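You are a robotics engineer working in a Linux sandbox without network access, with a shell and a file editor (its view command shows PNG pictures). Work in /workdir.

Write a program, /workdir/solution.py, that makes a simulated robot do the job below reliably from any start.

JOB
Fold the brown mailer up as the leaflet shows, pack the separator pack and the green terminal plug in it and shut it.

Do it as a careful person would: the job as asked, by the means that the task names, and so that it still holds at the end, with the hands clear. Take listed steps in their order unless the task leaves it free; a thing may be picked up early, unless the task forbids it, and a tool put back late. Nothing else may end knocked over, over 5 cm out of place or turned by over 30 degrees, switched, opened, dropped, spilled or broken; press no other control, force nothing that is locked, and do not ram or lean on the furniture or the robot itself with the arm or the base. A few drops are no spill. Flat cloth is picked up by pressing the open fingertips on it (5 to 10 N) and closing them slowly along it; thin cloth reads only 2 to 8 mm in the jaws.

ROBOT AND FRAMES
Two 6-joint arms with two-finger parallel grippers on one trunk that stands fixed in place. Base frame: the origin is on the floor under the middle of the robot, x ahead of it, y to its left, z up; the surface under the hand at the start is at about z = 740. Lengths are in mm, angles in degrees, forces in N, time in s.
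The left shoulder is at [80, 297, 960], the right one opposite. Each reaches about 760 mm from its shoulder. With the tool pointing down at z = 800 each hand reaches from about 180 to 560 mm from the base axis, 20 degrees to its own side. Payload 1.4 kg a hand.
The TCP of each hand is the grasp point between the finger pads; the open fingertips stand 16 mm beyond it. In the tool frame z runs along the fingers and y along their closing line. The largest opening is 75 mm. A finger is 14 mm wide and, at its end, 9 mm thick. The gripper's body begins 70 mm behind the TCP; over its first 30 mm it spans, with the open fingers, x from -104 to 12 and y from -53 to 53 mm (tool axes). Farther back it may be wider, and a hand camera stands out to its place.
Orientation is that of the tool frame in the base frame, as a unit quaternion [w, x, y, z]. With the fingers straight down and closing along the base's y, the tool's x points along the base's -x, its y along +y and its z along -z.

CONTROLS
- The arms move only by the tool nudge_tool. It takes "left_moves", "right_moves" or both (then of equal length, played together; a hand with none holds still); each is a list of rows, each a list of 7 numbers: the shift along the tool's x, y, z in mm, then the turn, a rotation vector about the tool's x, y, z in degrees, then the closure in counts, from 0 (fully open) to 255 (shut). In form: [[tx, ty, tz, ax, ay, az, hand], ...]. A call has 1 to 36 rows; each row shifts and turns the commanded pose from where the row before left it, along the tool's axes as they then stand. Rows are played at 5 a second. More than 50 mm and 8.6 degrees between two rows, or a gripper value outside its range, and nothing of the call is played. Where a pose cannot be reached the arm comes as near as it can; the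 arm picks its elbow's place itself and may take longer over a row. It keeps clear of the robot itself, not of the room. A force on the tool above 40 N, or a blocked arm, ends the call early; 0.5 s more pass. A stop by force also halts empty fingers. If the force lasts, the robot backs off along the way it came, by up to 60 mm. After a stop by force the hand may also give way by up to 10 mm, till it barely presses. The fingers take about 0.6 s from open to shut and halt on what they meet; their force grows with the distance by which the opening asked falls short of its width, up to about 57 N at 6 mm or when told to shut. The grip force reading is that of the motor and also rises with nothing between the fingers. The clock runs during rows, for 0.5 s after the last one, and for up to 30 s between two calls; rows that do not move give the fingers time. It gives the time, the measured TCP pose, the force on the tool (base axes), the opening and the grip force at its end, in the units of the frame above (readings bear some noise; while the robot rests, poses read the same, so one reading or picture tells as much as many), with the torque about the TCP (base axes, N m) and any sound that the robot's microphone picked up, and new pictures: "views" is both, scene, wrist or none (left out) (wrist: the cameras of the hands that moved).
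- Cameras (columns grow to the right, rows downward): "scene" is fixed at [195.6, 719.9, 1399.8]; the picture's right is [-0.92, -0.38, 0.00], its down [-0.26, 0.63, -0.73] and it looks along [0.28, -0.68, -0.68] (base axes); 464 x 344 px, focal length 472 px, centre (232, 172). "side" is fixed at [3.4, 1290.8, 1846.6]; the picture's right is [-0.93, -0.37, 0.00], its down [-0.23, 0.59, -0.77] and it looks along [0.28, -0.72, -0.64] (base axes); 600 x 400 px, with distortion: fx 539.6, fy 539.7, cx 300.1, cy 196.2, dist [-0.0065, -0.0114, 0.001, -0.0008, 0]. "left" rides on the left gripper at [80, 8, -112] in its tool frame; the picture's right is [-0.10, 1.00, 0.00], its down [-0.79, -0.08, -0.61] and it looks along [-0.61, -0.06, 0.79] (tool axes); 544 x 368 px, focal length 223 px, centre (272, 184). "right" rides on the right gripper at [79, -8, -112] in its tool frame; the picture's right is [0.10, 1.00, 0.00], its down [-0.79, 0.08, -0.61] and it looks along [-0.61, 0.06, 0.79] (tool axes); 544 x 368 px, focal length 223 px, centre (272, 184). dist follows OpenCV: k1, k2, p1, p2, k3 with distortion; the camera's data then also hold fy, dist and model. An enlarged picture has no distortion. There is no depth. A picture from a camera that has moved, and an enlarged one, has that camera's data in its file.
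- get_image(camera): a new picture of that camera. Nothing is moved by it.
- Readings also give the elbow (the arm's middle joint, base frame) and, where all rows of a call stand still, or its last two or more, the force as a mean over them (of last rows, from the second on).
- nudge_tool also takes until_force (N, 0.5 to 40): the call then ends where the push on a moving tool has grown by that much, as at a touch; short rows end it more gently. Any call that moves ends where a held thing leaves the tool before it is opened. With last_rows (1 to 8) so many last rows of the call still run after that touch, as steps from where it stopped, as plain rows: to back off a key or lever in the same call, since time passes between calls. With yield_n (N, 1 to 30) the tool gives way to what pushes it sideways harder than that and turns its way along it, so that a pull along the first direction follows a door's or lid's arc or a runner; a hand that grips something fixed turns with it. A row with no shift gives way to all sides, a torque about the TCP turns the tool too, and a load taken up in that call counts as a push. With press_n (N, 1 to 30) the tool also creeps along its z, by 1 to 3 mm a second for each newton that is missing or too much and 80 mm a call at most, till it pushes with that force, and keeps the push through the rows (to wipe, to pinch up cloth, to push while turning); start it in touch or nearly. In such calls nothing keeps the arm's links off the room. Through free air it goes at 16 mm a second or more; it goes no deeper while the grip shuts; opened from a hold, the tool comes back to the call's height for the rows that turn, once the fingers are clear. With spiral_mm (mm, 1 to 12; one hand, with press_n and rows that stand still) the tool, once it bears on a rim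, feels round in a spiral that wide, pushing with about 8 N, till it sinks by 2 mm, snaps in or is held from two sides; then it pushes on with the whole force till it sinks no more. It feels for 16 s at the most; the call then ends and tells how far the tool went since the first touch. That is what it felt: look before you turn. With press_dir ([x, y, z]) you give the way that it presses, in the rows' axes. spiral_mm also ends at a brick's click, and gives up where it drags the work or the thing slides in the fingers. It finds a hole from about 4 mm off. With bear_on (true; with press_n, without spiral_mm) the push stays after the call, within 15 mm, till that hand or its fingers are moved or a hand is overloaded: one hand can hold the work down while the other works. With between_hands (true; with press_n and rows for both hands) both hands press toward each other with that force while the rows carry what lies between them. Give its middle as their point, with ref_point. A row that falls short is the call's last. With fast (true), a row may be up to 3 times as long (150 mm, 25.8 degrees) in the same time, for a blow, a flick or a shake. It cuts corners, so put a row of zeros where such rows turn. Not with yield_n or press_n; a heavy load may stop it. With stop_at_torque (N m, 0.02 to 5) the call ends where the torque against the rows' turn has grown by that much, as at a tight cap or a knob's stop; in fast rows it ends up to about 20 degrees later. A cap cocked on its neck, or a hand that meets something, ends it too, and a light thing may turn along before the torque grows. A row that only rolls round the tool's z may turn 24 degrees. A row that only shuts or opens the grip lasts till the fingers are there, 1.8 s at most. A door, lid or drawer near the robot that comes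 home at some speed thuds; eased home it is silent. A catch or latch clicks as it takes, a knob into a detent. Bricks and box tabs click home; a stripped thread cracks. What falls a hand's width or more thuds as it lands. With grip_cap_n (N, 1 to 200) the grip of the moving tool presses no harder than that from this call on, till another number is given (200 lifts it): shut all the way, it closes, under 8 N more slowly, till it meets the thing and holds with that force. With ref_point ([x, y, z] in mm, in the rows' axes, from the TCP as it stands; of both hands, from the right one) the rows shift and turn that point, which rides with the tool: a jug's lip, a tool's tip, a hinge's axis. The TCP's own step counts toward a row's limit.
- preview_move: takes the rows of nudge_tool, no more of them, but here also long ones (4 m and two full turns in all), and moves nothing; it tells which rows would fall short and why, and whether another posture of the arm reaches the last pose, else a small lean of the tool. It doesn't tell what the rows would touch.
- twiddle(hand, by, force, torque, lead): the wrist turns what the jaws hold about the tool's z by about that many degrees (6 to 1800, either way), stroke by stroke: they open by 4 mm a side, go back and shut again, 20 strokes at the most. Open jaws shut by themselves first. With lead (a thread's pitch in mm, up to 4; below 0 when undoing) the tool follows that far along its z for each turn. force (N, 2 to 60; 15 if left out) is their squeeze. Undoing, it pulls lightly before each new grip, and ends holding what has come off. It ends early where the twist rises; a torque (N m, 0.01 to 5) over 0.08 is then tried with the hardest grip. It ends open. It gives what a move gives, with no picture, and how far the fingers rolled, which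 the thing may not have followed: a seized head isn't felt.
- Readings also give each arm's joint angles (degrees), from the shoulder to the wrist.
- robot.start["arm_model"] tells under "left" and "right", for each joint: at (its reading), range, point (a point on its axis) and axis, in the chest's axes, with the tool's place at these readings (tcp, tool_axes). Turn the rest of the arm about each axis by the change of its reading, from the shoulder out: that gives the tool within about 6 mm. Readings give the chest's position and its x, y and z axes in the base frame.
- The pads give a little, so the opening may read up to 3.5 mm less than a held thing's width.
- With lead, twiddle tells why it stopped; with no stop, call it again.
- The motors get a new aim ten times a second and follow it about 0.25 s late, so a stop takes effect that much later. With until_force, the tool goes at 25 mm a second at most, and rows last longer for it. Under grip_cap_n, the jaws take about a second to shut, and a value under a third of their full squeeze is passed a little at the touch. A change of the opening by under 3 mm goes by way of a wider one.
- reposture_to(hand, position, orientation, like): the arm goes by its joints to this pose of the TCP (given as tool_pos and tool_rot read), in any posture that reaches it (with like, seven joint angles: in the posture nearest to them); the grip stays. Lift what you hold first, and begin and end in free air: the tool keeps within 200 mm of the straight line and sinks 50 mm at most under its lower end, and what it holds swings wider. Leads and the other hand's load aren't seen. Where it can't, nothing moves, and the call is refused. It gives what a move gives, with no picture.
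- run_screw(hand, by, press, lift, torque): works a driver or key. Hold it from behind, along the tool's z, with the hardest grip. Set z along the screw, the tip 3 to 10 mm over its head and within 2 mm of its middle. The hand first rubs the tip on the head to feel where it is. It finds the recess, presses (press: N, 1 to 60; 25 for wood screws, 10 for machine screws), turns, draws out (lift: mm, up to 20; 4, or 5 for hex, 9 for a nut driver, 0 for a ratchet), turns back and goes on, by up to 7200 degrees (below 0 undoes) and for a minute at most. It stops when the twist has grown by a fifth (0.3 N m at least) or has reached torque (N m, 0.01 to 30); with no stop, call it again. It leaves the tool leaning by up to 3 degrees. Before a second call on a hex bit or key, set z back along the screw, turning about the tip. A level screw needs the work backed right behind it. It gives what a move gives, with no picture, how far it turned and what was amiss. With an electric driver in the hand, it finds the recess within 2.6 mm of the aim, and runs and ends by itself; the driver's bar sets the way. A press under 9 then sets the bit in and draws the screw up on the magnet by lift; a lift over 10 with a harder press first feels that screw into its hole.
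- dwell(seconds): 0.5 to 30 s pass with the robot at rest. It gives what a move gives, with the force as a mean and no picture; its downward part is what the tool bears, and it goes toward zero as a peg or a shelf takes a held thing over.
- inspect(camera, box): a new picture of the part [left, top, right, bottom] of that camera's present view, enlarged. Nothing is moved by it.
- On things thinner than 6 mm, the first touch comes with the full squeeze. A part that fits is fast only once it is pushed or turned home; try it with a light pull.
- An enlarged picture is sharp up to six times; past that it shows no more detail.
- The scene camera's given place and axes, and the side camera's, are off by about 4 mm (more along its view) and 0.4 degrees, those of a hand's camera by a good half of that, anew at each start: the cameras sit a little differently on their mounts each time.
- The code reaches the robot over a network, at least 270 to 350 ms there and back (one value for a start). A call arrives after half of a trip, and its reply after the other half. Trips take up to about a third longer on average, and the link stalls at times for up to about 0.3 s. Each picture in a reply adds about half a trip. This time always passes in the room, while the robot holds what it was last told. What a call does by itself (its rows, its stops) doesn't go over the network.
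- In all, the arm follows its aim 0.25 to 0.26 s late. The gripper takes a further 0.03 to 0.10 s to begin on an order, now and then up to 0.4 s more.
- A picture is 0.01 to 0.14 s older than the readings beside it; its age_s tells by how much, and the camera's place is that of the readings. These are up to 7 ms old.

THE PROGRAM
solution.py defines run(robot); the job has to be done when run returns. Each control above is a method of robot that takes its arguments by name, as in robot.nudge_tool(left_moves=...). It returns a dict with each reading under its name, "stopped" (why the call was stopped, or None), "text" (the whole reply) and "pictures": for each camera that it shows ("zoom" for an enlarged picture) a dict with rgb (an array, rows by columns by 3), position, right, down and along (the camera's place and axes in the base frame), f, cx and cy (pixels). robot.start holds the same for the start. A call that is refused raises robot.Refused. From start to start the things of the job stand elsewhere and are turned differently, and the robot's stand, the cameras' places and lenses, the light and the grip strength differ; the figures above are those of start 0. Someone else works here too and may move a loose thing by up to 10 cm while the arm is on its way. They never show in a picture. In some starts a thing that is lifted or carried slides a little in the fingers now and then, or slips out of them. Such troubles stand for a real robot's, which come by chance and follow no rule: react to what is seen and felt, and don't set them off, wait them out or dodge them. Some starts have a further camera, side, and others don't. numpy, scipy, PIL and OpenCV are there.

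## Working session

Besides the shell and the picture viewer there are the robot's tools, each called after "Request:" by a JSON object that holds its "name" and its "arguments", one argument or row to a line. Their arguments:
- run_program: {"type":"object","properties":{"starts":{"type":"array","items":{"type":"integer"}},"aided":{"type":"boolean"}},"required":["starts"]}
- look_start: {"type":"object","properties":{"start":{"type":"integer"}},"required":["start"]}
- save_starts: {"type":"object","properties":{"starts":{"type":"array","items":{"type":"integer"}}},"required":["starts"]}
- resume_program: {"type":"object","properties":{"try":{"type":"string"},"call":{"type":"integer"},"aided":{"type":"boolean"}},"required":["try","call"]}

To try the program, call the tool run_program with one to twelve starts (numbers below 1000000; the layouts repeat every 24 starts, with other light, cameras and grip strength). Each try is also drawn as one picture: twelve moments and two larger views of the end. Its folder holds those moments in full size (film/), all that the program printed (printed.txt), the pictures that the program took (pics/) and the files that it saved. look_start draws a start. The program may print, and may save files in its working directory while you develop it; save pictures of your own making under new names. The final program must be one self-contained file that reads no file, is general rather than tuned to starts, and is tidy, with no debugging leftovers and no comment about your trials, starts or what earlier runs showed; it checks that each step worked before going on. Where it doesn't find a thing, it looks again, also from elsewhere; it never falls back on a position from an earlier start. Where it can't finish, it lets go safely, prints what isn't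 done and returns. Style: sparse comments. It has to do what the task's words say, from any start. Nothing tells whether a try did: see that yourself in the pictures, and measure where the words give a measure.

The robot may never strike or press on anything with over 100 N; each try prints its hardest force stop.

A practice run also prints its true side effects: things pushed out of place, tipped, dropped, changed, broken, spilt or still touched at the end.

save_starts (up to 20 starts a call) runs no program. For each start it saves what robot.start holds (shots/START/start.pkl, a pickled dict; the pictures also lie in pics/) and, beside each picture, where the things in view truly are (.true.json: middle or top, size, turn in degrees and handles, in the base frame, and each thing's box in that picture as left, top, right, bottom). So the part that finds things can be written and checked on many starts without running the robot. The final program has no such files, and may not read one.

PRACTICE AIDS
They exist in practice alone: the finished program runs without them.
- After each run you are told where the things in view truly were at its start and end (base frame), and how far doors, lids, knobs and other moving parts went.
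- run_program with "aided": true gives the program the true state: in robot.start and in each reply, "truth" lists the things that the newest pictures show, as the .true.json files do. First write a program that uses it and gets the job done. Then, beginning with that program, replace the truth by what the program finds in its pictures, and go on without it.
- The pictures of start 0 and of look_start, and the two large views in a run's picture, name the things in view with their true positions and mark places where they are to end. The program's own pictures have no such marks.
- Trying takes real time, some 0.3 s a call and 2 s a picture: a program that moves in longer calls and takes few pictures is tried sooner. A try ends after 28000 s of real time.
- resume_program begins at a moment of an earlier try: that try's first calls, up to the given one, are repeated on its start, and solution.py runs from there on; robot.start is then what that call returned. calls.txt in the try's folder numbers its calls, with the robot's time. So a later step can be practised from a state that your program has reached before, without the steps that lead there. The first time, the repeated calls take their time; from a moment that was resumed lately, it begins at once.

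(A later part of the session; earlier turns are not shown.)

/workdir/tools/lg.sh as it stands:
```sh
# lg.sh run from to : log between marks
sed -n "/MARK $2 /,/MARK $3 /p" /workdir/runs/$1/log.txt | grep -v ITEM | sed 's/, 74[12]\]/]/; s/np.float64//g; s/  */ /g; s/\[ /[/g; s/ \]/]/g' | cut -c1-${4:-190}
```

View /workdir/runs/082_start41/film.png

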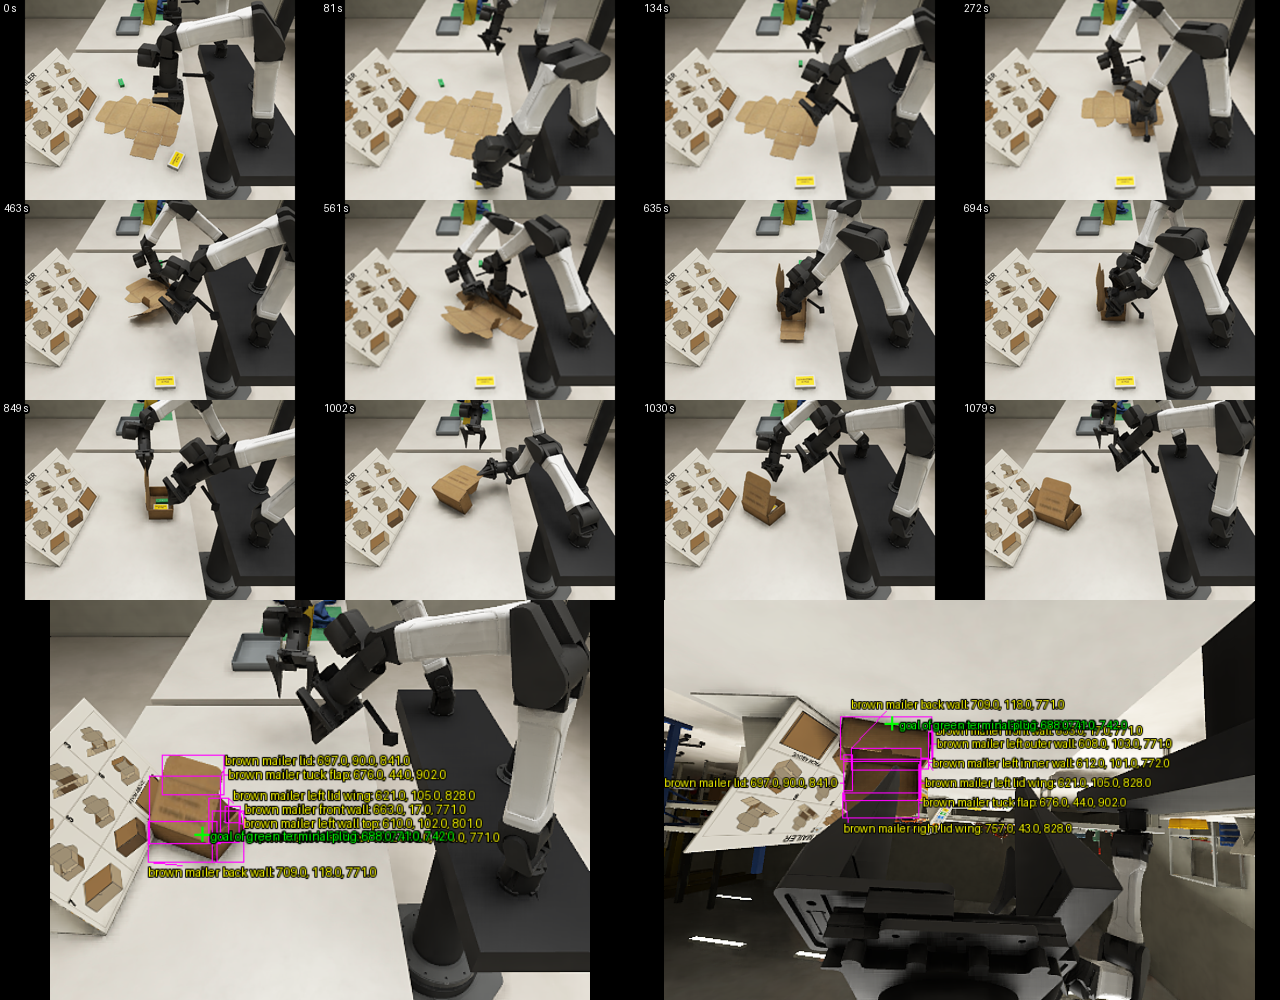

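```bash
cd /workdir && for r in runs/080_start* runs/082_start*; do s=${r#runs/}; grep -q "MARK tuck" $r/log.txt && echo "$s $(tools/lg.sh $s wings tuck 220 | grep -E '^L|turned' | sed 's/llw=[0-9]* //; s/rlw=[0-9]* *//; s/[lr][wi][tw]=[0-9]* //g; s/fw=[0-9]* //; s/ w [0-9.]* [0-9.]*//; s/^L[0-9]* r //' | tr '\n' ' ' | cut -c1-215)"; done; ls runs/082_start41/pics/*.png | tail -22 | xargs -n1 basename | tr '\n' ' '
```

```text
080_start24 283 0.67 err[-11.5 -0.6] 1.7 | bw=80 l=7 tf=-7 | ([477, -93], -41, 0) bw=86 rwt=85  turned 96 ([488, -91], -41, 0) bw=86 l=7 tf=92 el[1.3 -2.6 -0.7] F[-0.7 -0.1 6.3] 
080_start25 281 0.67 err[-3.4 -1.7] 1.4 | bw=81 l=5 tf=-8 | ([480, -64], -38, 0) bw=86 rwt=85  turned 99 ([483, -66, 747], -37, 6) bw=85 l=11 tf=95 el[1.2 -0.5 -0.1] F[-0.2 -0.3 5.7] 
080_start26 262 0.68 err[-4.8 -1.9] 1.3 | bw=82 l=4 tf=0 | ([458, -86], -40, 0) bw=86 rwt=85  turned 99 ([461, -86, 743], -40, 2) bw=86 l=8 tf=94 el[0.8 -3.1 -1.9] F[-0.1 -0.6 6.9] 
080_start31 273 0.66 err[-6.8 -1.8] 0.2 | bw=82 l=10 tf=-3 | ([466, -112], -43, 0) bw=85   turned 90 ([464, -114], -44, 0) bw=85 l=9 tf=88 el[-0. -1.9 0.] F[-1.1 0.4 6.7] 
080_start33 338 0.86 err[-7.8 1.] 0.9 | bw=83 l=0 tf=-6 | ([487, -79], -38, 0) bw=85 rwt=86  turned 99 ([490, -79, 747], -38, 6) bw=85 l=10 tf=94 el[0. -2. -0.9] F[-0.4 -1.2 6.7] 
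080_start38 347 0.84 err[-9.4 0.5] 0.5 | bw=82 l=3 tf=-12 | ([477, -84], -39, 0) bw=85   turned 99 ([480, -83, 746], -40, 5) bw=85 l=10 tf=94 el[1.5 -3.1 -1.4] F[-1.4 0.7 5.8] 
080_start40 273 0.66 err[-3.7 -0.8] 1.1 | bw=79 l=8 tf=-6 | ([460, -83], -39, 0) bw=86 rwt=86  turned 99 ([465, -81, 743], -39, 2) bw=86 l=8 tf=94 el[0.5 -0.6 -0.1] F[-1.9 0.1 6.6] 
080_start43 330 0.86 err[-4.2 -3.5] -0.2 | bw=80 l=5 tf=-4 | ([474, -87], -40, 0) bw=85   turned 99 ([475, -90, 752], -41, 12) bw=85 l=16 tf=95 el[-0.5 -0.1 -0.] F[-2.5 0.7 7.3] 
080_start45 280 0.72 err[-3.6 -2.1] 0.1 | bw=81 l=9 tf=-2 | ([468, -65], -38, 0) bw=86   turned 93 ([469, -67], -39, 0) bw=86 l=3 tf=94 el[0.7 -0.2 -2.4] F[-1.4 0.6 6.2] 
080_start47 265 0.66 err[-6.6 -1.4] 1.6 | bw=89 l=-7 tf=-9 | ([483, -84], -39, 0) bw=85 rwt=85  turned 102 ([483, -90, 752], -39, 12) bw=85 l=17 tf=94 el[0.4 -1.6 -2.6] F[-1.8 0.5 6.3] 
082_start27 263 0.66 err[-4.2 -1.3] 0.8 | bw=78 l=10 tf=2 | ([483, -93], -41, 0) bw=87 rwt=85  turned 93 ([492, -92], -43, 0) bw=86 l=7 tf=89 el[1.2 -1.4 0.7] F[-0.6 0.1 6.1] 
082_start28 293 0.69 err[-5.4 0.1] 0.7 | bw=80 l=2 tf=-5 | ([483, -93], -40, 0) bw=85 rwt=86  turned 99 ([484, -95, 753], -41, 13) bw=85 l=12 tf=97 el[1.1 -0.3 0.4] F[-0.6 0.7 6.6] 
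082_start29 358 0.86 err[-5.1 -3.] 0.2 | bw=83 l=4 tf=-12 | ([458, -93], -41, 0) bw=87   turned 99 ([462, -92], -42, 1) bw=86 l=6 tf=95 el[0.3 -1.3 -2.5] F[-1.8 -0.5 7.1] 
082_start30 341 0.85 err[-3.8 -0.5] -0.8 | bw=85 l=-0 tf=-5 | ([467, -79], -39, 0) bw=86 rwt=86  turned 99 ([466, -79], -41, 1) bw=86 l=3 tf=96 el[1.5 -0.9 -1.6] F[0.2 -0.4 6.5] 
082_start32 325 0.76 err[-3.9 -1.7] -0.4 | bw=82 l=5 tf=-5 | ([468, -70], -39, 0) bw=87 rwt=86  turned 99 ([470, -71], -41, 1) bw=87 l=4 tf=97 el[1.4 -1.6 -1.9] F[-1.6 0.5 6.8] 
082_start34 311 0.77 err[-10.1 -2.6] 1.0 | bw=80 l=3 tf=-7 | ([475, -70], -39, 0) bw=86 rwt=86  turned 99 ([478, -70, 749], -39, 8) bw=85 l=11 tf=93 el[1.8 -2.3 0.2] F[-1.6 0.6 7.3] 
082_start36 337 0.87 err[-3.7 -0.7] 0.0 | bw=84 l=2 tf=0 | ([456, -82], -39, 0) bw=87 rwt=85  turned 99 ([456, -81], -41, 0) bw=86 l=3 tf=97 el[0.7 -1.6 -1.4] F[0.1 -0.4 6.9] 
082_start39 260 0.66 err[-7.7 -1.2] 2.1 | bw=79 l=10 tf=2 | ([485, -71], -39, 0) bw=86 rwt=84  turned 93 ([489, -71], -38, 0) bw=86 l=4 tf=93 el[2. -3.3 0.3] F[-1.1 0.6 7.2] 
082_start41 255 0.67 err[-9.7 -3.1] 2.8 | bw=89 l=-2 tf=0 | ([484, -74], -39, 0) bw=86   turned 96 ([563, 41, 775], -38, 33) bw=86 l=49 tf=15 el[-6.4 3.3 -23.9] F[-3.3 0.8 3.] 
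082_start42 303 0.77 err[-6.7 -1.1] 1.7 | bw=87 l=-2 tf=-1 | ([472, -67], -38, 0) bw=86 rwt=86  turned 99 ([475, -67, 743], -38, 2) bw=85 l=8 tf=93 el[0.8 -1.8 -0.4] F[-1.1 0.6 7.] 
082_start44 288 0.72 err[-8.1 -5.3] 1.9 | bw=89 l=-6 tf=-2 | ([470, -93], -42, 0) bw=86 rwt=86  turned 99 ([472, -95], -40, 2) bw=85 l=6 tf=93 el[1.9 -0.9 -0.2] F[-1.5 -0.3 7.1] 
082_start46 256 0.67 err[-4.7 -0.5] -0.4 | bw=80 l=4 tf=4 | ([485, -76], -39, 0) bw=86 rwt=86  turned 99 ([481, -79, 747], -40, 7) bw=86 tf=103 el[0.1 3.3 -1.4] F[-0.5 0.1 6.9] 
629_scene.png 634_left.png 643_left.png 644_right.png 654_scene.png 665_scene.png 670_right.png 680_right.png 693_scene.png 700_scene.png 705_scene.png 712_left.png 713_right.png 714_left.png 715_right.png 722_scene.png 731_scene.png 735_scene.png 742_left.png 743_right.png 744_left.png 745_right.png 
```

```bash
cd /workdir; ls; wc -l src/*.py; cat tools/build.py; cat steps.py; cat dev.py; cat drv.py
```

```text
__pycache__
cal22.pkl
cal22_left.pkl
cal22_right.pkl
dev.py
drv.py
exp_roll.py
final.py
hand.py
lib.py
pics
runs
shots
solution.py
src
src_074
src_080
start0
steps.py
tools
view
  384 src/a_base.py
   46 src/b_box.py
  267 src/c_vision.py
   76 src/c_wpush.py
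   63 src/c_xitems.py
   74 src/d_skills.py
  711 src/e_job.py
 1621 total
import glob,re,ast
s=''.join(open(f).read() for f in sorted(glob.glob('/workdir/src/*.py')))
s=s.replace('''
    def note(self, *a):
        pass
''','')
s=''.join(l for l in s.splitlines(True) if not l.strip().startswith('self.note('))
s=re.sub(r'except (\w+) as (\w+):\n((?:(?!\n\n).)*?\n\n)',lambda m:m[0],s,flags=re.S)
tree=ast.parse(s); lines=s.splitlines(True)
for h in ast.walk(tree):
    if isinstance(h,ast.ExceptHandler) and h.name and not any(isinstance(n,ast.Name) and n.id==h.name for n in ast.walk(h)):
        lines[h.lineno-1]=lines[h.lineno-1].replace(f' as {h.name}:',':')
s=''.join(lines); compile(s,'solution.py','exec'); open('/workdir/final.py','w').write(s); print(len(lines),'lines')
def staged(i,name):
    def f(J):
        J.cam='scene' if i>=5 and name!='pack' else None
        STAGES[i][0](J) if name!='survey' else J.survey()
        if name=='survey': J.M=Map(J.box,J.robot.start); print('SURVEY',J.box.origin-J.M.T.origin)
        J.mark(name)
    f.__name__=name; return f
NAMES='survey clear slid pried ears back box pack wings tuck shut'.split()
ALL=[staged(i,n) for i,n in enumerate(NAMES)]
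def after(name): return ALL[NAMES.index(name)+1:]
import sys,pickle,glob,numpy as np
np.set_printoptions(precision=1,suppress=True,linewidth=220)
G={}
for f in sorted(glob.glob('/workdir/src/*.py')): exec(compile(open(f).read(),f,'exec'),globals())
def truth(r): return {t['name'].replace('brown mailer ',''):t for t in r.get('truth',[])}
def short(n): return ''.join(w[0] for w in n.split())
def angles(r):
    T=truth(r); m=T.get('brown mailer',{})
    return str((m.get('centre'),m.get('yaw'),m.get('tilt'))).replace('.0','')+' '+' '.join(f"{short(n)}={t['now']:.0f}" for n,t in sorted(T.items()) if 'now' in t and abs(t['now'])>1.5 and not(n.split()[-1] in('ear','wall','top') and n!='back wall' and n!='front wall' and abs(t['now']-90)<3.5))
def tframe(r): m=truth(r)['brown mailer']; return Frame([*m['centre'][:2],740],rz(m['yaw']))
def oldcal(A):
    for h in HANDS:
        x=pickle.load(open(f'/workdir/cal22_{h}.pkl','rb')); e=np.array([x[:6],x[12:18],x[24:30]]); e[0,0]-=e[2,0]*np.radians(20); A[h].recalibrate(e,x[6:12])
def sync(A,h,up=0):
    p,R=A[h].measured; p=p+[0,0,up]; q=Rotation.from_matrix(R).as_quat()
    A.take(A.robot.reposture_to(hand=h,position=list(map(float,p-R@TIP)),orientation=list(map(float,np.roll(q,1))),like=list(A.reply[h+'_joint angles'])))
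    A[h].resync(); A[h].command=(p,R)
def show(A,h,F,tag=''):
    p,R=A[h].pose(); a=A[h].aim
    print(tag,h[0],'p',F.local(p),'e',(p-a.p)@F.R,'dR',unrot(R@a.R.T)@F.R,'F',A[h].force@F.R,'w',A[h].width,angles(A.reply))
def proj(pic,P):
    d=np.asarray(P,float)-pic['position']; z=d@pic['along']
    return np.stack([d@pic['right']/z*pic['f']+pic['cx'],d@pic['down']/z*pic['f']+pic['cy']],-1)
def zoom(A,P,r,cam='scene',tag='',start=22):
    pic=pickle.load(open(f'/workdir/shots/{start}/start.pkl','rb'))['pictures'][cam]
    c=proj(pic,P); k=r*pic['f']/((np.array(P)-pic['position'])@pic['along']); H,W=pic['rgb'].shape[:2]
    kx=k*W/H; x=np.clip(c[0],kx,W-kx); y=np.clip(c[1],k,H-k)
    r=A.robot.inspect(camera=cam,box=[int(max(0,x-kx)),int(max(0,y-k)),int(min(W,x+kx)),int(min(H,y+k))])
    print('  Z',tag,angles(r)); return r
class Counting:
    def __init__(s,r): s._r=r; s.n=0; s.t=0; s.last={}; s.seen={}; s.start=r.start; s.Refused=r.Refused
    def __getattr__(s,k):
        f=getattr(s._r,k)
        def g(**a): s.n+=1; return f(**a)
        return g
def heights(r): return ' '.join(f"{short(n)}:{t['handles'][0][2]-741:.0f}" for n,t in sorted(truth(r).items()) if 'handles' in t)
def begin(robot,ups=(0,0)):
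    robot=Counting(robot); A=Arms(robot); oldcal(A)
    for h,u in zip(HANDS,ups): sync(A,h,u)
    return robot,A
def see(A,cam='scene'):
    r=A.robot.get_image(camera=cam); return r
class Map:
    def __init__(s,B,r): s.T=tframe(r); s.B=B
    def __call__(s,r):
        F=tframe(r); return Frame(s.B(*s.T.local(F.origin)),s.B.R@s.T.R.T@F.R)
import os,time
class Logging(Counting):
    def __getattr__(s,k):
        f=getattr(s._r,k)
        def g(**a):
            s.n+=1; r=f(**a)
            if 'truth' in r:
                s.last=r
                for t in r['truth']:
                    if 'centre' in t and t['name'] in ('brown mailer','separator pack','green terminal plug'):
                        c=np.array([*t['centre'],t['yaw']]); o=s.seen.get(t['name'])
                        if t['name']!='brown mailer' and (o is None or np.abs(c-o).max()>2): print('   ITEM',s.n,t['name'][:5],c,t.get('tilt'))
                        s.seen[t['name']]=c
            if r.get('stopped'): print('   STOP',s.n,r['stopped'][:120])
            if 'time_s' in r: s.t=r['time_s']
            for l in r.get('text','').splitlines():
                if any(w in l.lower() for w in ('sound','heard','click','thud')): print('   SOUND',s.n,l[:100])
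            return r
        return g
def est(J): return ' '.join(f"{short(n)}={a:.0f}" for n,a in sorted(J.angles.items()) if abs(a)>1.5)
class Dev(Job):
    M=None; saved=0
    def views(s,*hands):
        V=[]; s.raw=[]; s.T={}
        for h in hands:
            r=s.robot.get_image(camera=h); V.append(View(r['pictures'][h],s.arms[h])); s.T.update(truth(r))
            s.raw.append((r['pictures'][h],V[-1].camera.origin,V[-1].camera.R))
        return V
    def look(s,*hands,**k):
        before=(s.box.origin,s.box.R,dict(s.angles)); out=Job.look(s,*hands,**k); r={'truth':list(s.T.values())}; e=''
        if s.M and 'brown mailer' in s.T: F=s.M(r); e=f"err{F.local(s.box.origin)[:2]} {wrap(azimuth(s.box.R[:,0])-azimuth(F.R[:,0])):.1f}"
        s.saved+=1; pickle.dump((s.raw,before,k,(s.box.origin,s.box.R,dict(s.angles)),s.T),open(f'look{s.saved:03d}.pkl','wb'))
        print(f'L{s.saved}',''.join(h[0] for h in hands),out and f'{out[0]} {out[1]:.2f}',e,'|',' '.join(f"{short(n)}={s.angles.get(n,0):.0f}" for n in [*k.get('scan',()),*k.get('free',())]),'|',angles(r)); return out
    def find_flat(s,*hands):
        b=s.box; out=Job.find_flat(s,*hands); r={'truth':list(s.T.values())}; e=''
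        if s.M and 'brown mailer' in s.T: F=s.M(r); e=f"err{F.local(s.box.origin)[:2]} {wrap(azimuth(s.box.R[:,0])-azimuth(F.R[:,0])):.1f}"
        print('F',out[0],f'{out[1]:.2f}',e,'pred',s.box.local(b.origin)[:2],f'{azimuth(b.R[:,0]@s.box.R):.0f}','at',s.box.origin[:2],f'{azimuth(s.box.R[:,0]):.0f}'); return out
    cam=None
    def note(s,*a):
        if s.cam: s.robot.get_image(camera=s.cam)
        print('  ',*a,angles(s.robot.last),'w',*[round(s.arms[h].width,1) for h in HANDS],*([f"e{h[0]}{(s.arms[h].pose()[0]-s.arms[h].aim.p)@s.box.R} F{s.arms[h].force@s.box.R}" for h in HANDS if s.arms[h].aim.p[2]<TABLE+100 or s.arms[h].aim.grip>100] if s.cam else []))
    def mark(s,name):
        st={k:v for k,v in s.__dict__.items() if k not in('robot','arms','raw','T') and (not callable(v) or isinstance(v,(Frame,Map)))}
        pickle.dump((plain(st),plain({h:s.arms[h].__dict__ for h in HANDS}),s.robot.n),open(f'mark_{name}.pkl','wb')); print('MARK',name,'call',s.robot.n,'t',getattr(s.robot,'t',0))
    def restore(s,run,name):
        st,arms,n=pickle.load(open(f'/workdir/runs/{run}/mark_{name}.pkl','rb')); s.__dict__.update(unplain(st)); s.robot.n=n
        for h in HANDS:
            s.arms[h].__dict__.update(unplain(arms[h]))
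            if h+'_tool_pos' in s.robot.start: s.arms[h].read(s.robot.start)
def plain(x):
    if isinstance(x,Frame): return ('F!',x.origin,x.R)
    if isinstance(x,Aim): return ('A!',tuple(x))
    if isinstance(x,Map): return ('M!',plain(x.T),plain(x.B))
    if isinstance(x,dict): return {('I!',k.name) if isinstance(k,Item) else k:plain(v) for k,v in x.items()}
    return x
def unplain(x):
    if isinstance(x,dict): return {next(i for i in ITEMS if i.name==k[1]) if isinstance(k,tuple) else k:unplain(v) for k,v in x.items()}
    if isinstance(x,tuple) and len(x) and isinstance(x[0],str):
        if x[0]=='F!': return Frame(*x[1:])
        if x[0]=='A!': return Aim(*x[1])
        if x[0]=='M!': m=Map.__new__(Map); m.T,m.B=unplain(x[1]),unplain(x[2]); return m
    return x
def devjob(robot):
    J=Dev(Logging(robot)); J.robot.last=robot.start; return J

def guard(J,*stages):
    import traceback,contextlib
    end='END'
    with open('log.txt','w',buffering=1) as fh, contextlib.redirect_stdout(fh):
        try:
            for f in stages: f(J)
        except (Trouble,J.robot.Refused) as e:
            end=f"TROUBLE {str(e)[:200]} {[f'{f.name}:{f.lineno}' for f in traceback.extract_tb(e.__traceback__)[1:] if f.name not in('play','move','go','g')]}"
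        except Exception as e:
            end=f"BUG {repr(e)[:300]} {[f'{f.name}:{f.lineno}' for f in traceback.extract_tb(e.__traceback__)[1:]]}"
        print(end,'call',J.robot.n,'t',J.robot.t,angles(J.robot.last))
    print(end[:60])
exec(open('/workdir/steps.py').read())
def retruth(J):
    "after a resume: take the state from the truth"
    r=J.robot.get_image(camera='scene'); T=truth(r)
    for h in HANDS: T.update(truth(J.robot.get_image(camera=h)))
    r={'truth':list(T.values())}; J.box=J.M(r); J.angles.update({n:t['now'] for n,t in T.items() if 'now' in t}); print('START',angles(r))
exec(open('/workdir/dev.py').read())
def run(robot):
    J=devjob(robot); guard(J,*ALL)
```

```bash
cd /workdir; cat src/a_base.py
```

```text
"""Folds a roll-end mailer, packs two things in it and shuts it."""
import re
from collections import namedtuple
from contextlib import suppress
from itertools import product

import cv2
import numpy as np
from scipy.ndimage import map_coordinates
from scipy.spatial.distance import cdist
from scipy.spatial.transform import Rotation

TABLE = 740.0
HANDS = ("left", "right")
SIDE = {"left": -1, "right": 1}
OTHER = {"left": "right", "right": "left"}
OPEN, SHUT = 0, 255
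UP = np.array([0.0, 0.0, 1.0])
DOWN = np.diag([-1.0, 1.0, -1.0])


class Trouble(Exception):
    pass


class Stopped(Trouble):
    pass


def sin(a):
    return np.sin(np.radians(a))


def cos(a):
    return np.cos(np.radians(a))


def wrap(a):
    return (a + 180) % 360 - 180


def azimuth(d):
    return np.degrees(np.arctan2(d[1], d[0]))


def rot(vector):
    return cv2.Rodrigues(np.radians(np.array(vector, float)))[0]


def unrot(R):
    return np.degrees(cv2.Rodrigues(np.array(R, float))[0][:, 0])


def rx(a):
    return rot([a, 0, 0])


def ry(a):
    return rot([0, a, 0])


def rz(a):
    return rot([0, 0, a])


def gap(width):
    return float(np.clip(255 * (1 - width / 75), 0, 255))


class Frame:
    """An origin and axes in the base frame; mirrored axes turn a right hand's moves into a left hand's."""

    def __init__(self, origin, R):
        self.origin, self.R = np.array(origin, float), R

    def __call__(self, x, y, z):
        return self.origin + self.R @ [x, y, z]

    def local(self, p):
        return (p - self.origin) @ self.R

    def sub(self, x, y, turn=0, z=0):
        return Frame(self(x, y, z), self.R @ rz(turn))

    def side(self, hand):
        return Frame(self.origin, self.R @ np.diag([SIDE[hand], 1.0, 1.0]))

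    def tool(self, camera, lean=0, toward=None, first=np.eye(3)):
        """Fingers down, the camera at an azimuth, the hand leaning toward an azimuth (the camera's if none)."""
        toward = camera if toward is None else toward
        R = self.R @ first @ rz(toward) @ ry(lean) @ rz(camera - toward + 180) @ DOWN
        return R * [1, np.sign(np.linalg.det(R)), 1]


WORLD = Frame([0, 0, TABLE], np.eye(3))

# ---------------------------------------------------------------- arms

JOINT_SIGN = {"left": np.array([-1.0, 1, 1, 1, 1, 1]), "right": np.array([1.0, 1, 1, 1, -1, -1])}
JOINT_ZERO = np.array([0.0, 0, 90, 90, 90, 0])
JOINT_LOW = np.array([-148.0, -88, 2, -88, 2, -118])
JOINT_HIGH = np.array([173.0, 118, 175, 88, 178, 118])
JOINT_AXIS = np.array([[0.0, 0, 1], [0, 1, 0], [0, 1, 0], [0, 1, 0], [1, 0, 0], [0, 0, 1]])
JOINT_POINT = np.array([[0.0, 0, 0], [20, 0, 960], [20, 0, 1224], [265, 0, 1284], [265, 0, 1210], [265, 0, 1210]])
JOINT_STIFFNESS = np.array([80.0, 80, 80, 10, 10, 10])
JOINT_FRICTION = np.array([0.32, 1.1, 0.55, 0.6, 0.7, 0.47])
JOINT_MIDDLE = np.array([20.0, 30, 100, 35, 90, 0])
TIP_AT_ZERO = np.array([221.0, 0, 1027.7])
FOOT = {"left": np.array([60.0, 300, 0]), "right": np.array([60.0, -300, 0])}
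TIP = np.array([0.0, 0, 16])


def forward(hand, q):
    """The fingertips' pose, and each joint's point and axis."""
    R, t, points, axes = np.eye(3), FOOT[hand], [], []
    for axis, point, sign, a in zip(JOINT_AXIS, JOINT_POINT, JOINT_SIGN[hand], q - JOINT_ZERO):
        points.append(R @ point + t)
        axes.append(R @ axis * sign)
        Q = rot(axis * a * sign)
        t = t + R @ (point - Q @ point)
        R = R @ Q
    return R @ TIP_AT_ZERO + t, R @ DOWN, np.array(points), np.array(axes)


def inverse(hand, p, R):
    """The joint angles for a pose of the fingertips, and their least margin in degrees."""
    G = R @ DOWN
    wrist = p - FOOT[hand] + G @ (JOINT_POINT[4] - TIP_AT_ZERO)
    a1 = azimuth(wrist)
    M = rz(-a1) @ G
    pitch, a5, a6 = np.degrees([np.arctan2(M[0, 2], M[2, 2]), -np.arcsin(np.clip(M[1, 2], -1, 1)),
                                np.arctan2(M[1, 0], M[1, 1])])
    r = np.hypot(*wrist[:2]) + 74 * sin(pitch) - 20
    z = wrist[2] + 74 * cos(pitch) - 960
    upper, fore = 264, np.hypot(245, 60)
    c = (r * r + z * z - upper ** 2 - fore ** 2) / (2 * upper * fore)
    bend = np.degrees(np.arccos(np.clip(c, -1, 1)))
    a2 = azimuth([z, r]) - azimuth([upper + fore * cos(bend), fore * sin(bend)])
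    a3 = bend - azimuth([60, 245])
    q = np.array([a1, a2, a3, pitch - a2 - a3, a5, a6]) * JOINT_SIGN[hand] + JOINT_ZERO
    return q, min((q - JOINT_LOW).min(), (JOINT_HIGH - q).min(), bend - 12 - 100 * max(c - 1, 0))


def torques(points, axes, at, force):
    return np.einsum("ij,ij->i", axes, np.cross(at - points, force)) / 1000


def weight_torques(hand, q):
    p, R, points, axes = forward(hand, q)
    links = [((points[1] + points[2]) / 2, 1.3, 2), ((points[2] + points[3]) / 2, 1.0, 3),
             ((points[3] + points[4]) / 2, 0.45, 4), (points[4] + R @ [0, 0, 20], 0.4, 5),
             (p + R @ [-35, 0, -111], 0.7, 6)]
    return sum(torques(points, axes, c, -9.81 * m * UP) * (np.arange(6) < n) for c, m, n in links)


def error_terms(hand, q):
    """What a joint's reading is off by is a sum of these: an offset, a flex and a gain."""
    return np.array([np.ones(6), weight_torques(hand, q), np.radians(q - JOINT_MIDDLE)])


Aim = namedtuple("Aim", "p R grip force at", defaults=(None, None, None, (0, 0, 0), (0, 0, 0)))


class Arm:
    """Turns true fingertip poses into commands that allow for the joints' errors, friction and softness."""

    def __init__(self, name, reading):
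        self.name, self.drift = name, np.zeros(6)
        self.errors, self.camera_error = np.zeros((3, 6)), np.zeros(6)
        self.read(reading)
        self.aim = Aim(grip=gap(self.width))
        self.resync()

    def read(self, reading):
        w, x, y, z = reading[self.name + "_tool_rot"]
        R = Rotation.from_quat([x, y, z, w]).as_matrix()
        self.measured = np.array(reading[self.name + "_tool_pos"]) + R @ TIP, R
        self.q = inverse(self.name, *self.measured)[0]
        self.width = reading[self.name + "_grip_width"]
        self.force = np.array(reading[self.name + "_force"])

    def resync(self):
        self.command, self.q_aim = self.measured, self.q
        self.aim = Aim(*self.pose(), self.aim.grip)

    def commanded(self):
        return inverse(self.name, *self.command)[0]

    def error(self, q):
        return (self.errors * error_terms(self.name, q)).sum(0)

    def pose(self):
        return forward(self.name, self.q + self.error(self.q))[:2]

    def recalibrate(self, errors, camera_error):
        self.errors, self.camera_error = errors, camera_error
        p, R = forward(self.name, self.q_aim + self.error(self.q_aim))[:2]
        self.aim = self.aim._replace(p=p, R=R)

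    def solve(self, aim):
        true, margin = inverse(self.name, aim.p, aim.R)
        q = true - self.error(true - self.error(true))
        return true, q, min(margin, (q - JOINT_LOW).min() - 2, (JOINT_HIGH - q).min() - 2)

    def steps(self, aims, step, turn, swing):
        last, out = self.aim, []
        for aim in aims:
            aim = Aim(*(old if new is None else new for old, new in zip(last, aim)))
            w, push = unrot(last.R.T @ aim.R), np.subtract(aim.force, last.force)
            n = max(np.linalg.norm(aim.p - last.p) / step, np.linalg.norm(w) / turn, np.linalg.norm(push) / 4, 1)
            if swing:
                start, end = (inverse(self.name, a.p, a.R)[0] for a in (last, aim))
                n = max(n, np.abs(end - start).max() / turn)
            n = int(np.ceil(n - 1e-6))
            for t in np.arange(1, n + 1) / n:
                p, R = last.p + (aim.p - last.p) * t, last.R @ rot(w * t)
                if swing and t < 1:
                    p, R = forward(self.name, start + (end - start) * t)[:2]
                out.append(Aim(p, R, aim.grip, last.force + push * t, aim.at))
            last = aim
        return out

    def commands(self, steps):
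        q_last, drift, out = self.q_aim, self.drift, []
        for aim in steps:
            true, q, margin = self.solve(aim)
            if margin < 0:
                raise Trouble(f"the {self.name} hand cannot reach {aim.p.round()}")
            drift, q_last = np.clip(drift + (q - q_last) / 0.25, -1, 1), q
            free = max(0, 1 - np.linalg.norm(aim.force) / 6)
            give = np.degrees(torques(*forward(self.name, true)[2:], aim.p + aim.at, aim.force) / JOINT_STIFFNESS)
            out.append(np.clip(q + free * drift * JOINT_FRICTION + give, JOINT_LOW + 1.5, JOINT_HIGH - 1.5))
        return out, q_last, drift

    def rows(self, joints, grips):
        (p, R), out = self.command, []
        for q, grip in zip(joints, grips):
            P, Q = forward(self.name, q)[:2]
            shift = R.T @ (P - Q @ TIP - p + R @ TIP)
            out.append([*map(float, shift), *map(float, unrot(R.T @ Q)), int(round(grip))])
            p, R = P, Q
        return out, (p, R)


class Arms:
    def __init__(self, robot):
        self.robot, self.reply, self.heard, self.adrift = robot, robot.start, "", set()
        self.arm = {h: Arm(h, robot.start) for h in HANDS}

    def __getitem__(self, hand):
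        return self.arm[hand]

    def take(self, reply):
        self.reply = reply
        self.heard += " ".join(line for line in reply["text"].lower().splitlines() if "sound" in line or "heard" in line)
        for arm in self.arm.values():
            arm.read(reply)

    def halve(self, joints, grips):
        """Halves any step that is too long for one row; gives the number of rows."""
        for _ in range(4):
            rows = np.array([self[h].rows(joints[h], grips[h])[0] for h in joints])
            sizes = np.linalg.norm(rows[..., :6] / [48, 48, 48, 8.2, 8.2, 8.2], axis=2).max(0)
            if sizes.max() <= 1:
                break
            for i, h in product(np.flatnonzero(sizes > 1)[::-1], joints):
                before = joints[h][i - 1] if i else self[h].commanded()
                joints[h].insert(i, (before + joints[h][i]) / 2)
                grips[h].insert(i, grips[h][i])
        return len(next(iter(joints.values())))

    def skirt(self, joints, grips, preview):
        """Leaves out the rows that would fall short; tells whether they all lie near allowed ones."""
        short = {int(n) for rows in re.findall(r"fall short: row (\d+(?:, \d+)*)", preview) for n in rows.split(",")}
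        for h in joints:
            path = np.array([self[h].commanded(), *joints[h]])
            kept = [k for k in range(len(path)) if k not in short]
            poses = np.c_[path, [forward(h, q)[0] for q in path]]
            if cdist(poses, poses[kept]).min(1).max() > 22:
                return False
            padding = len(path) - 1 - kept[-1]
            joints[h] = [path[k] for k in kept[1:] + kept[-1:] * padding]
            grips[h] = [grips[h][k - 1] for k in kept[1:]] + grips[h][-1:] * padding
        return True

    def play(self, joints, grips, checks=3, slippery=False, **options):
        """Plays joint commands; a slippery move goes on when what lay between the fingers leaves them."""
        count = self.halve(joints, grips)
        parts = {h: self[h].rows(joints[h][:36], grips[h][:36]) for h in joints}
        moves = {h + "_moves": part[0] for h, part in parts.items()}
        preview = self.robot.preview_move(**moves)["text"] if checks else ""
        if "fall short" in preview:
            if checks > 1 and self.skirt(joints, grips, preview):
                return self.play(joints, grips, checks - 1, slippery, **options)
            self.hold_still(joints)
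            raise Trouble(preview)
        self.take(self.robot.nudge_tool(**moves, **options))
        stopped = self.reply["stopped"] or ""
        for h, part in parts.items():
            self[h].command = part[1]
            self[h].aim = self[h].aim._replace(grip=part[0][-1][6])
            if f"{h} hand out of reach" in self.reply["text"]:
                self[h].command = self[h].measured
                self.adrift.add(h)
        done = 36
        if slippery and "left the tool" in stopped:
            done, checks = int(re.search(r"row (\d+)", stopped)[1]) - 1, 0
            for h, arm in self.arm.items():
                joints.setdefault(h, [arm.commanded()] * count)
                grips.setdefault(h, [arm.aim.grip] * count)
                arm.command = arm.measured
            self.adrift = set(HANDS)
        elif stopped:
            for arm in self.arm.values():
                arm.resync()
            self.adrift = set(HANDS)
            raise Stopped(stopped)
        if done < count:
            self.play({h: joints[h][done:] for h in joints}, {h: grips[h][done:] for h in joints}, checks and 3, slippery)

    def reaches(self, hand, aim, margin=3):
        """Whether the joints and the robot's own body allow a pose."""
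        arm = self[hand]
        if arm.solve(aim)[2] < margin:
            return False
        rows = arm.rows(arm.commands([aim])[0], [arm.aim.grip])[0]
        return "fall short" not in self.robot.preview_move(**{hand + "_moves": rows})["text"]

    def anchor(self, hand):
        """Rows are relative and a stop leaves their origin in doubt; this sets it anew, in free air."""
        p, R = self[hand].command
        self.take(self.robot.reposture_to(hand=hand, position=(p - R @ TIP).tolist(), like=list(self.reply[hand + "_joint angles"]),
                                          orientation=np.roll(Rotation.from_matrix(R).as_quat(), 1).tolist()))
        self.adrift.discard(hand)

    def hold_still(self, hands):
        for h in hands:
            command = self[h].command
            self[h].resync()
            self[h].command = command

    def move(self, paths, step=25, turn=6, wait=0, swing=False, **options):
        steps = {h: self[h].steps(aims, step, turn, swing) for h, aims in paths.items()}
        count = max(map(len, steps.values())) + wait
        steps = {h: s + s[-1:] * (count - len(s)) for h, s in steps.items()}
        plans = {h: self[h].commands(s) for h, s in steps.items()}
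        self.play({h: plan[0] for h, plan in plans.items()}, {h: [a.grip for a in s] for h, s in steps.items()}, **options)
        for h, plan in plans.items():
            self[h].aim, self[h].q_aim, self[h].drift = steps[h][-1], *plan[1:]
            if swing and h in self.adrift:
                self.anchor(h)

    def go(self, hand, *aims, **options):
        self.move({hand: aims}, **options)

    def settle(self, *hands, tolerance=1.5, tries=3):
        """Nudges joints that friction has left short of their aim."""
        for _ in range(tries):
            joints = {}
            for arm in map(self.arm.get, hands):
                if np.linalg.norm(arm.pose()[0] - arm.aim.p) > tolerance:
                    lead, short = arm.commanded() - arm.q, arm.q_aim - arm.q
                    off, way = np.abs(short) > 0.17, np.sign(short)
                    extra = np.clip(way * lead - np.abs(short) + 0.2, JOINT_FRICTION, 2 * JOINT_FRICTION)
                    joints[arm.name] = [np.where(off, arm.q_aim + way * extra, arm.q + lead / 2)]
                    arm.drift = np.where(off, way, arm.drift)
            if not joints:
                break
            self.play(joints, {h: [self[h].aim.grip] for h in joints}, checks=0)

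    def insist(self, hand, most=9, tolerance=1.5):
        """Pushes harder, up to a force, where a load holds the hand off its aim."""
        arm = self[hand]
        for _ in range(3):
            short = arm.aim.p - arm.pose()[0]
            if np.linalg.norm(short) < tolerance:
                break
            points, axes = forward(hand, arm.q)[2:]
            J = np.cross(axes, arm.aim.p - points)
            force = arm.aim.force + np.linalg.solve(J.T / JOINT_STIFFNESS @ J / 1000, short)
            self.go(hand, Aim(force=force * min(1, most / np.linalg.norm(force))), wait=1, checks=0)

    def dwell(self, seconds):
        self.take(self.robot.dwell(seconds=seconds))
```

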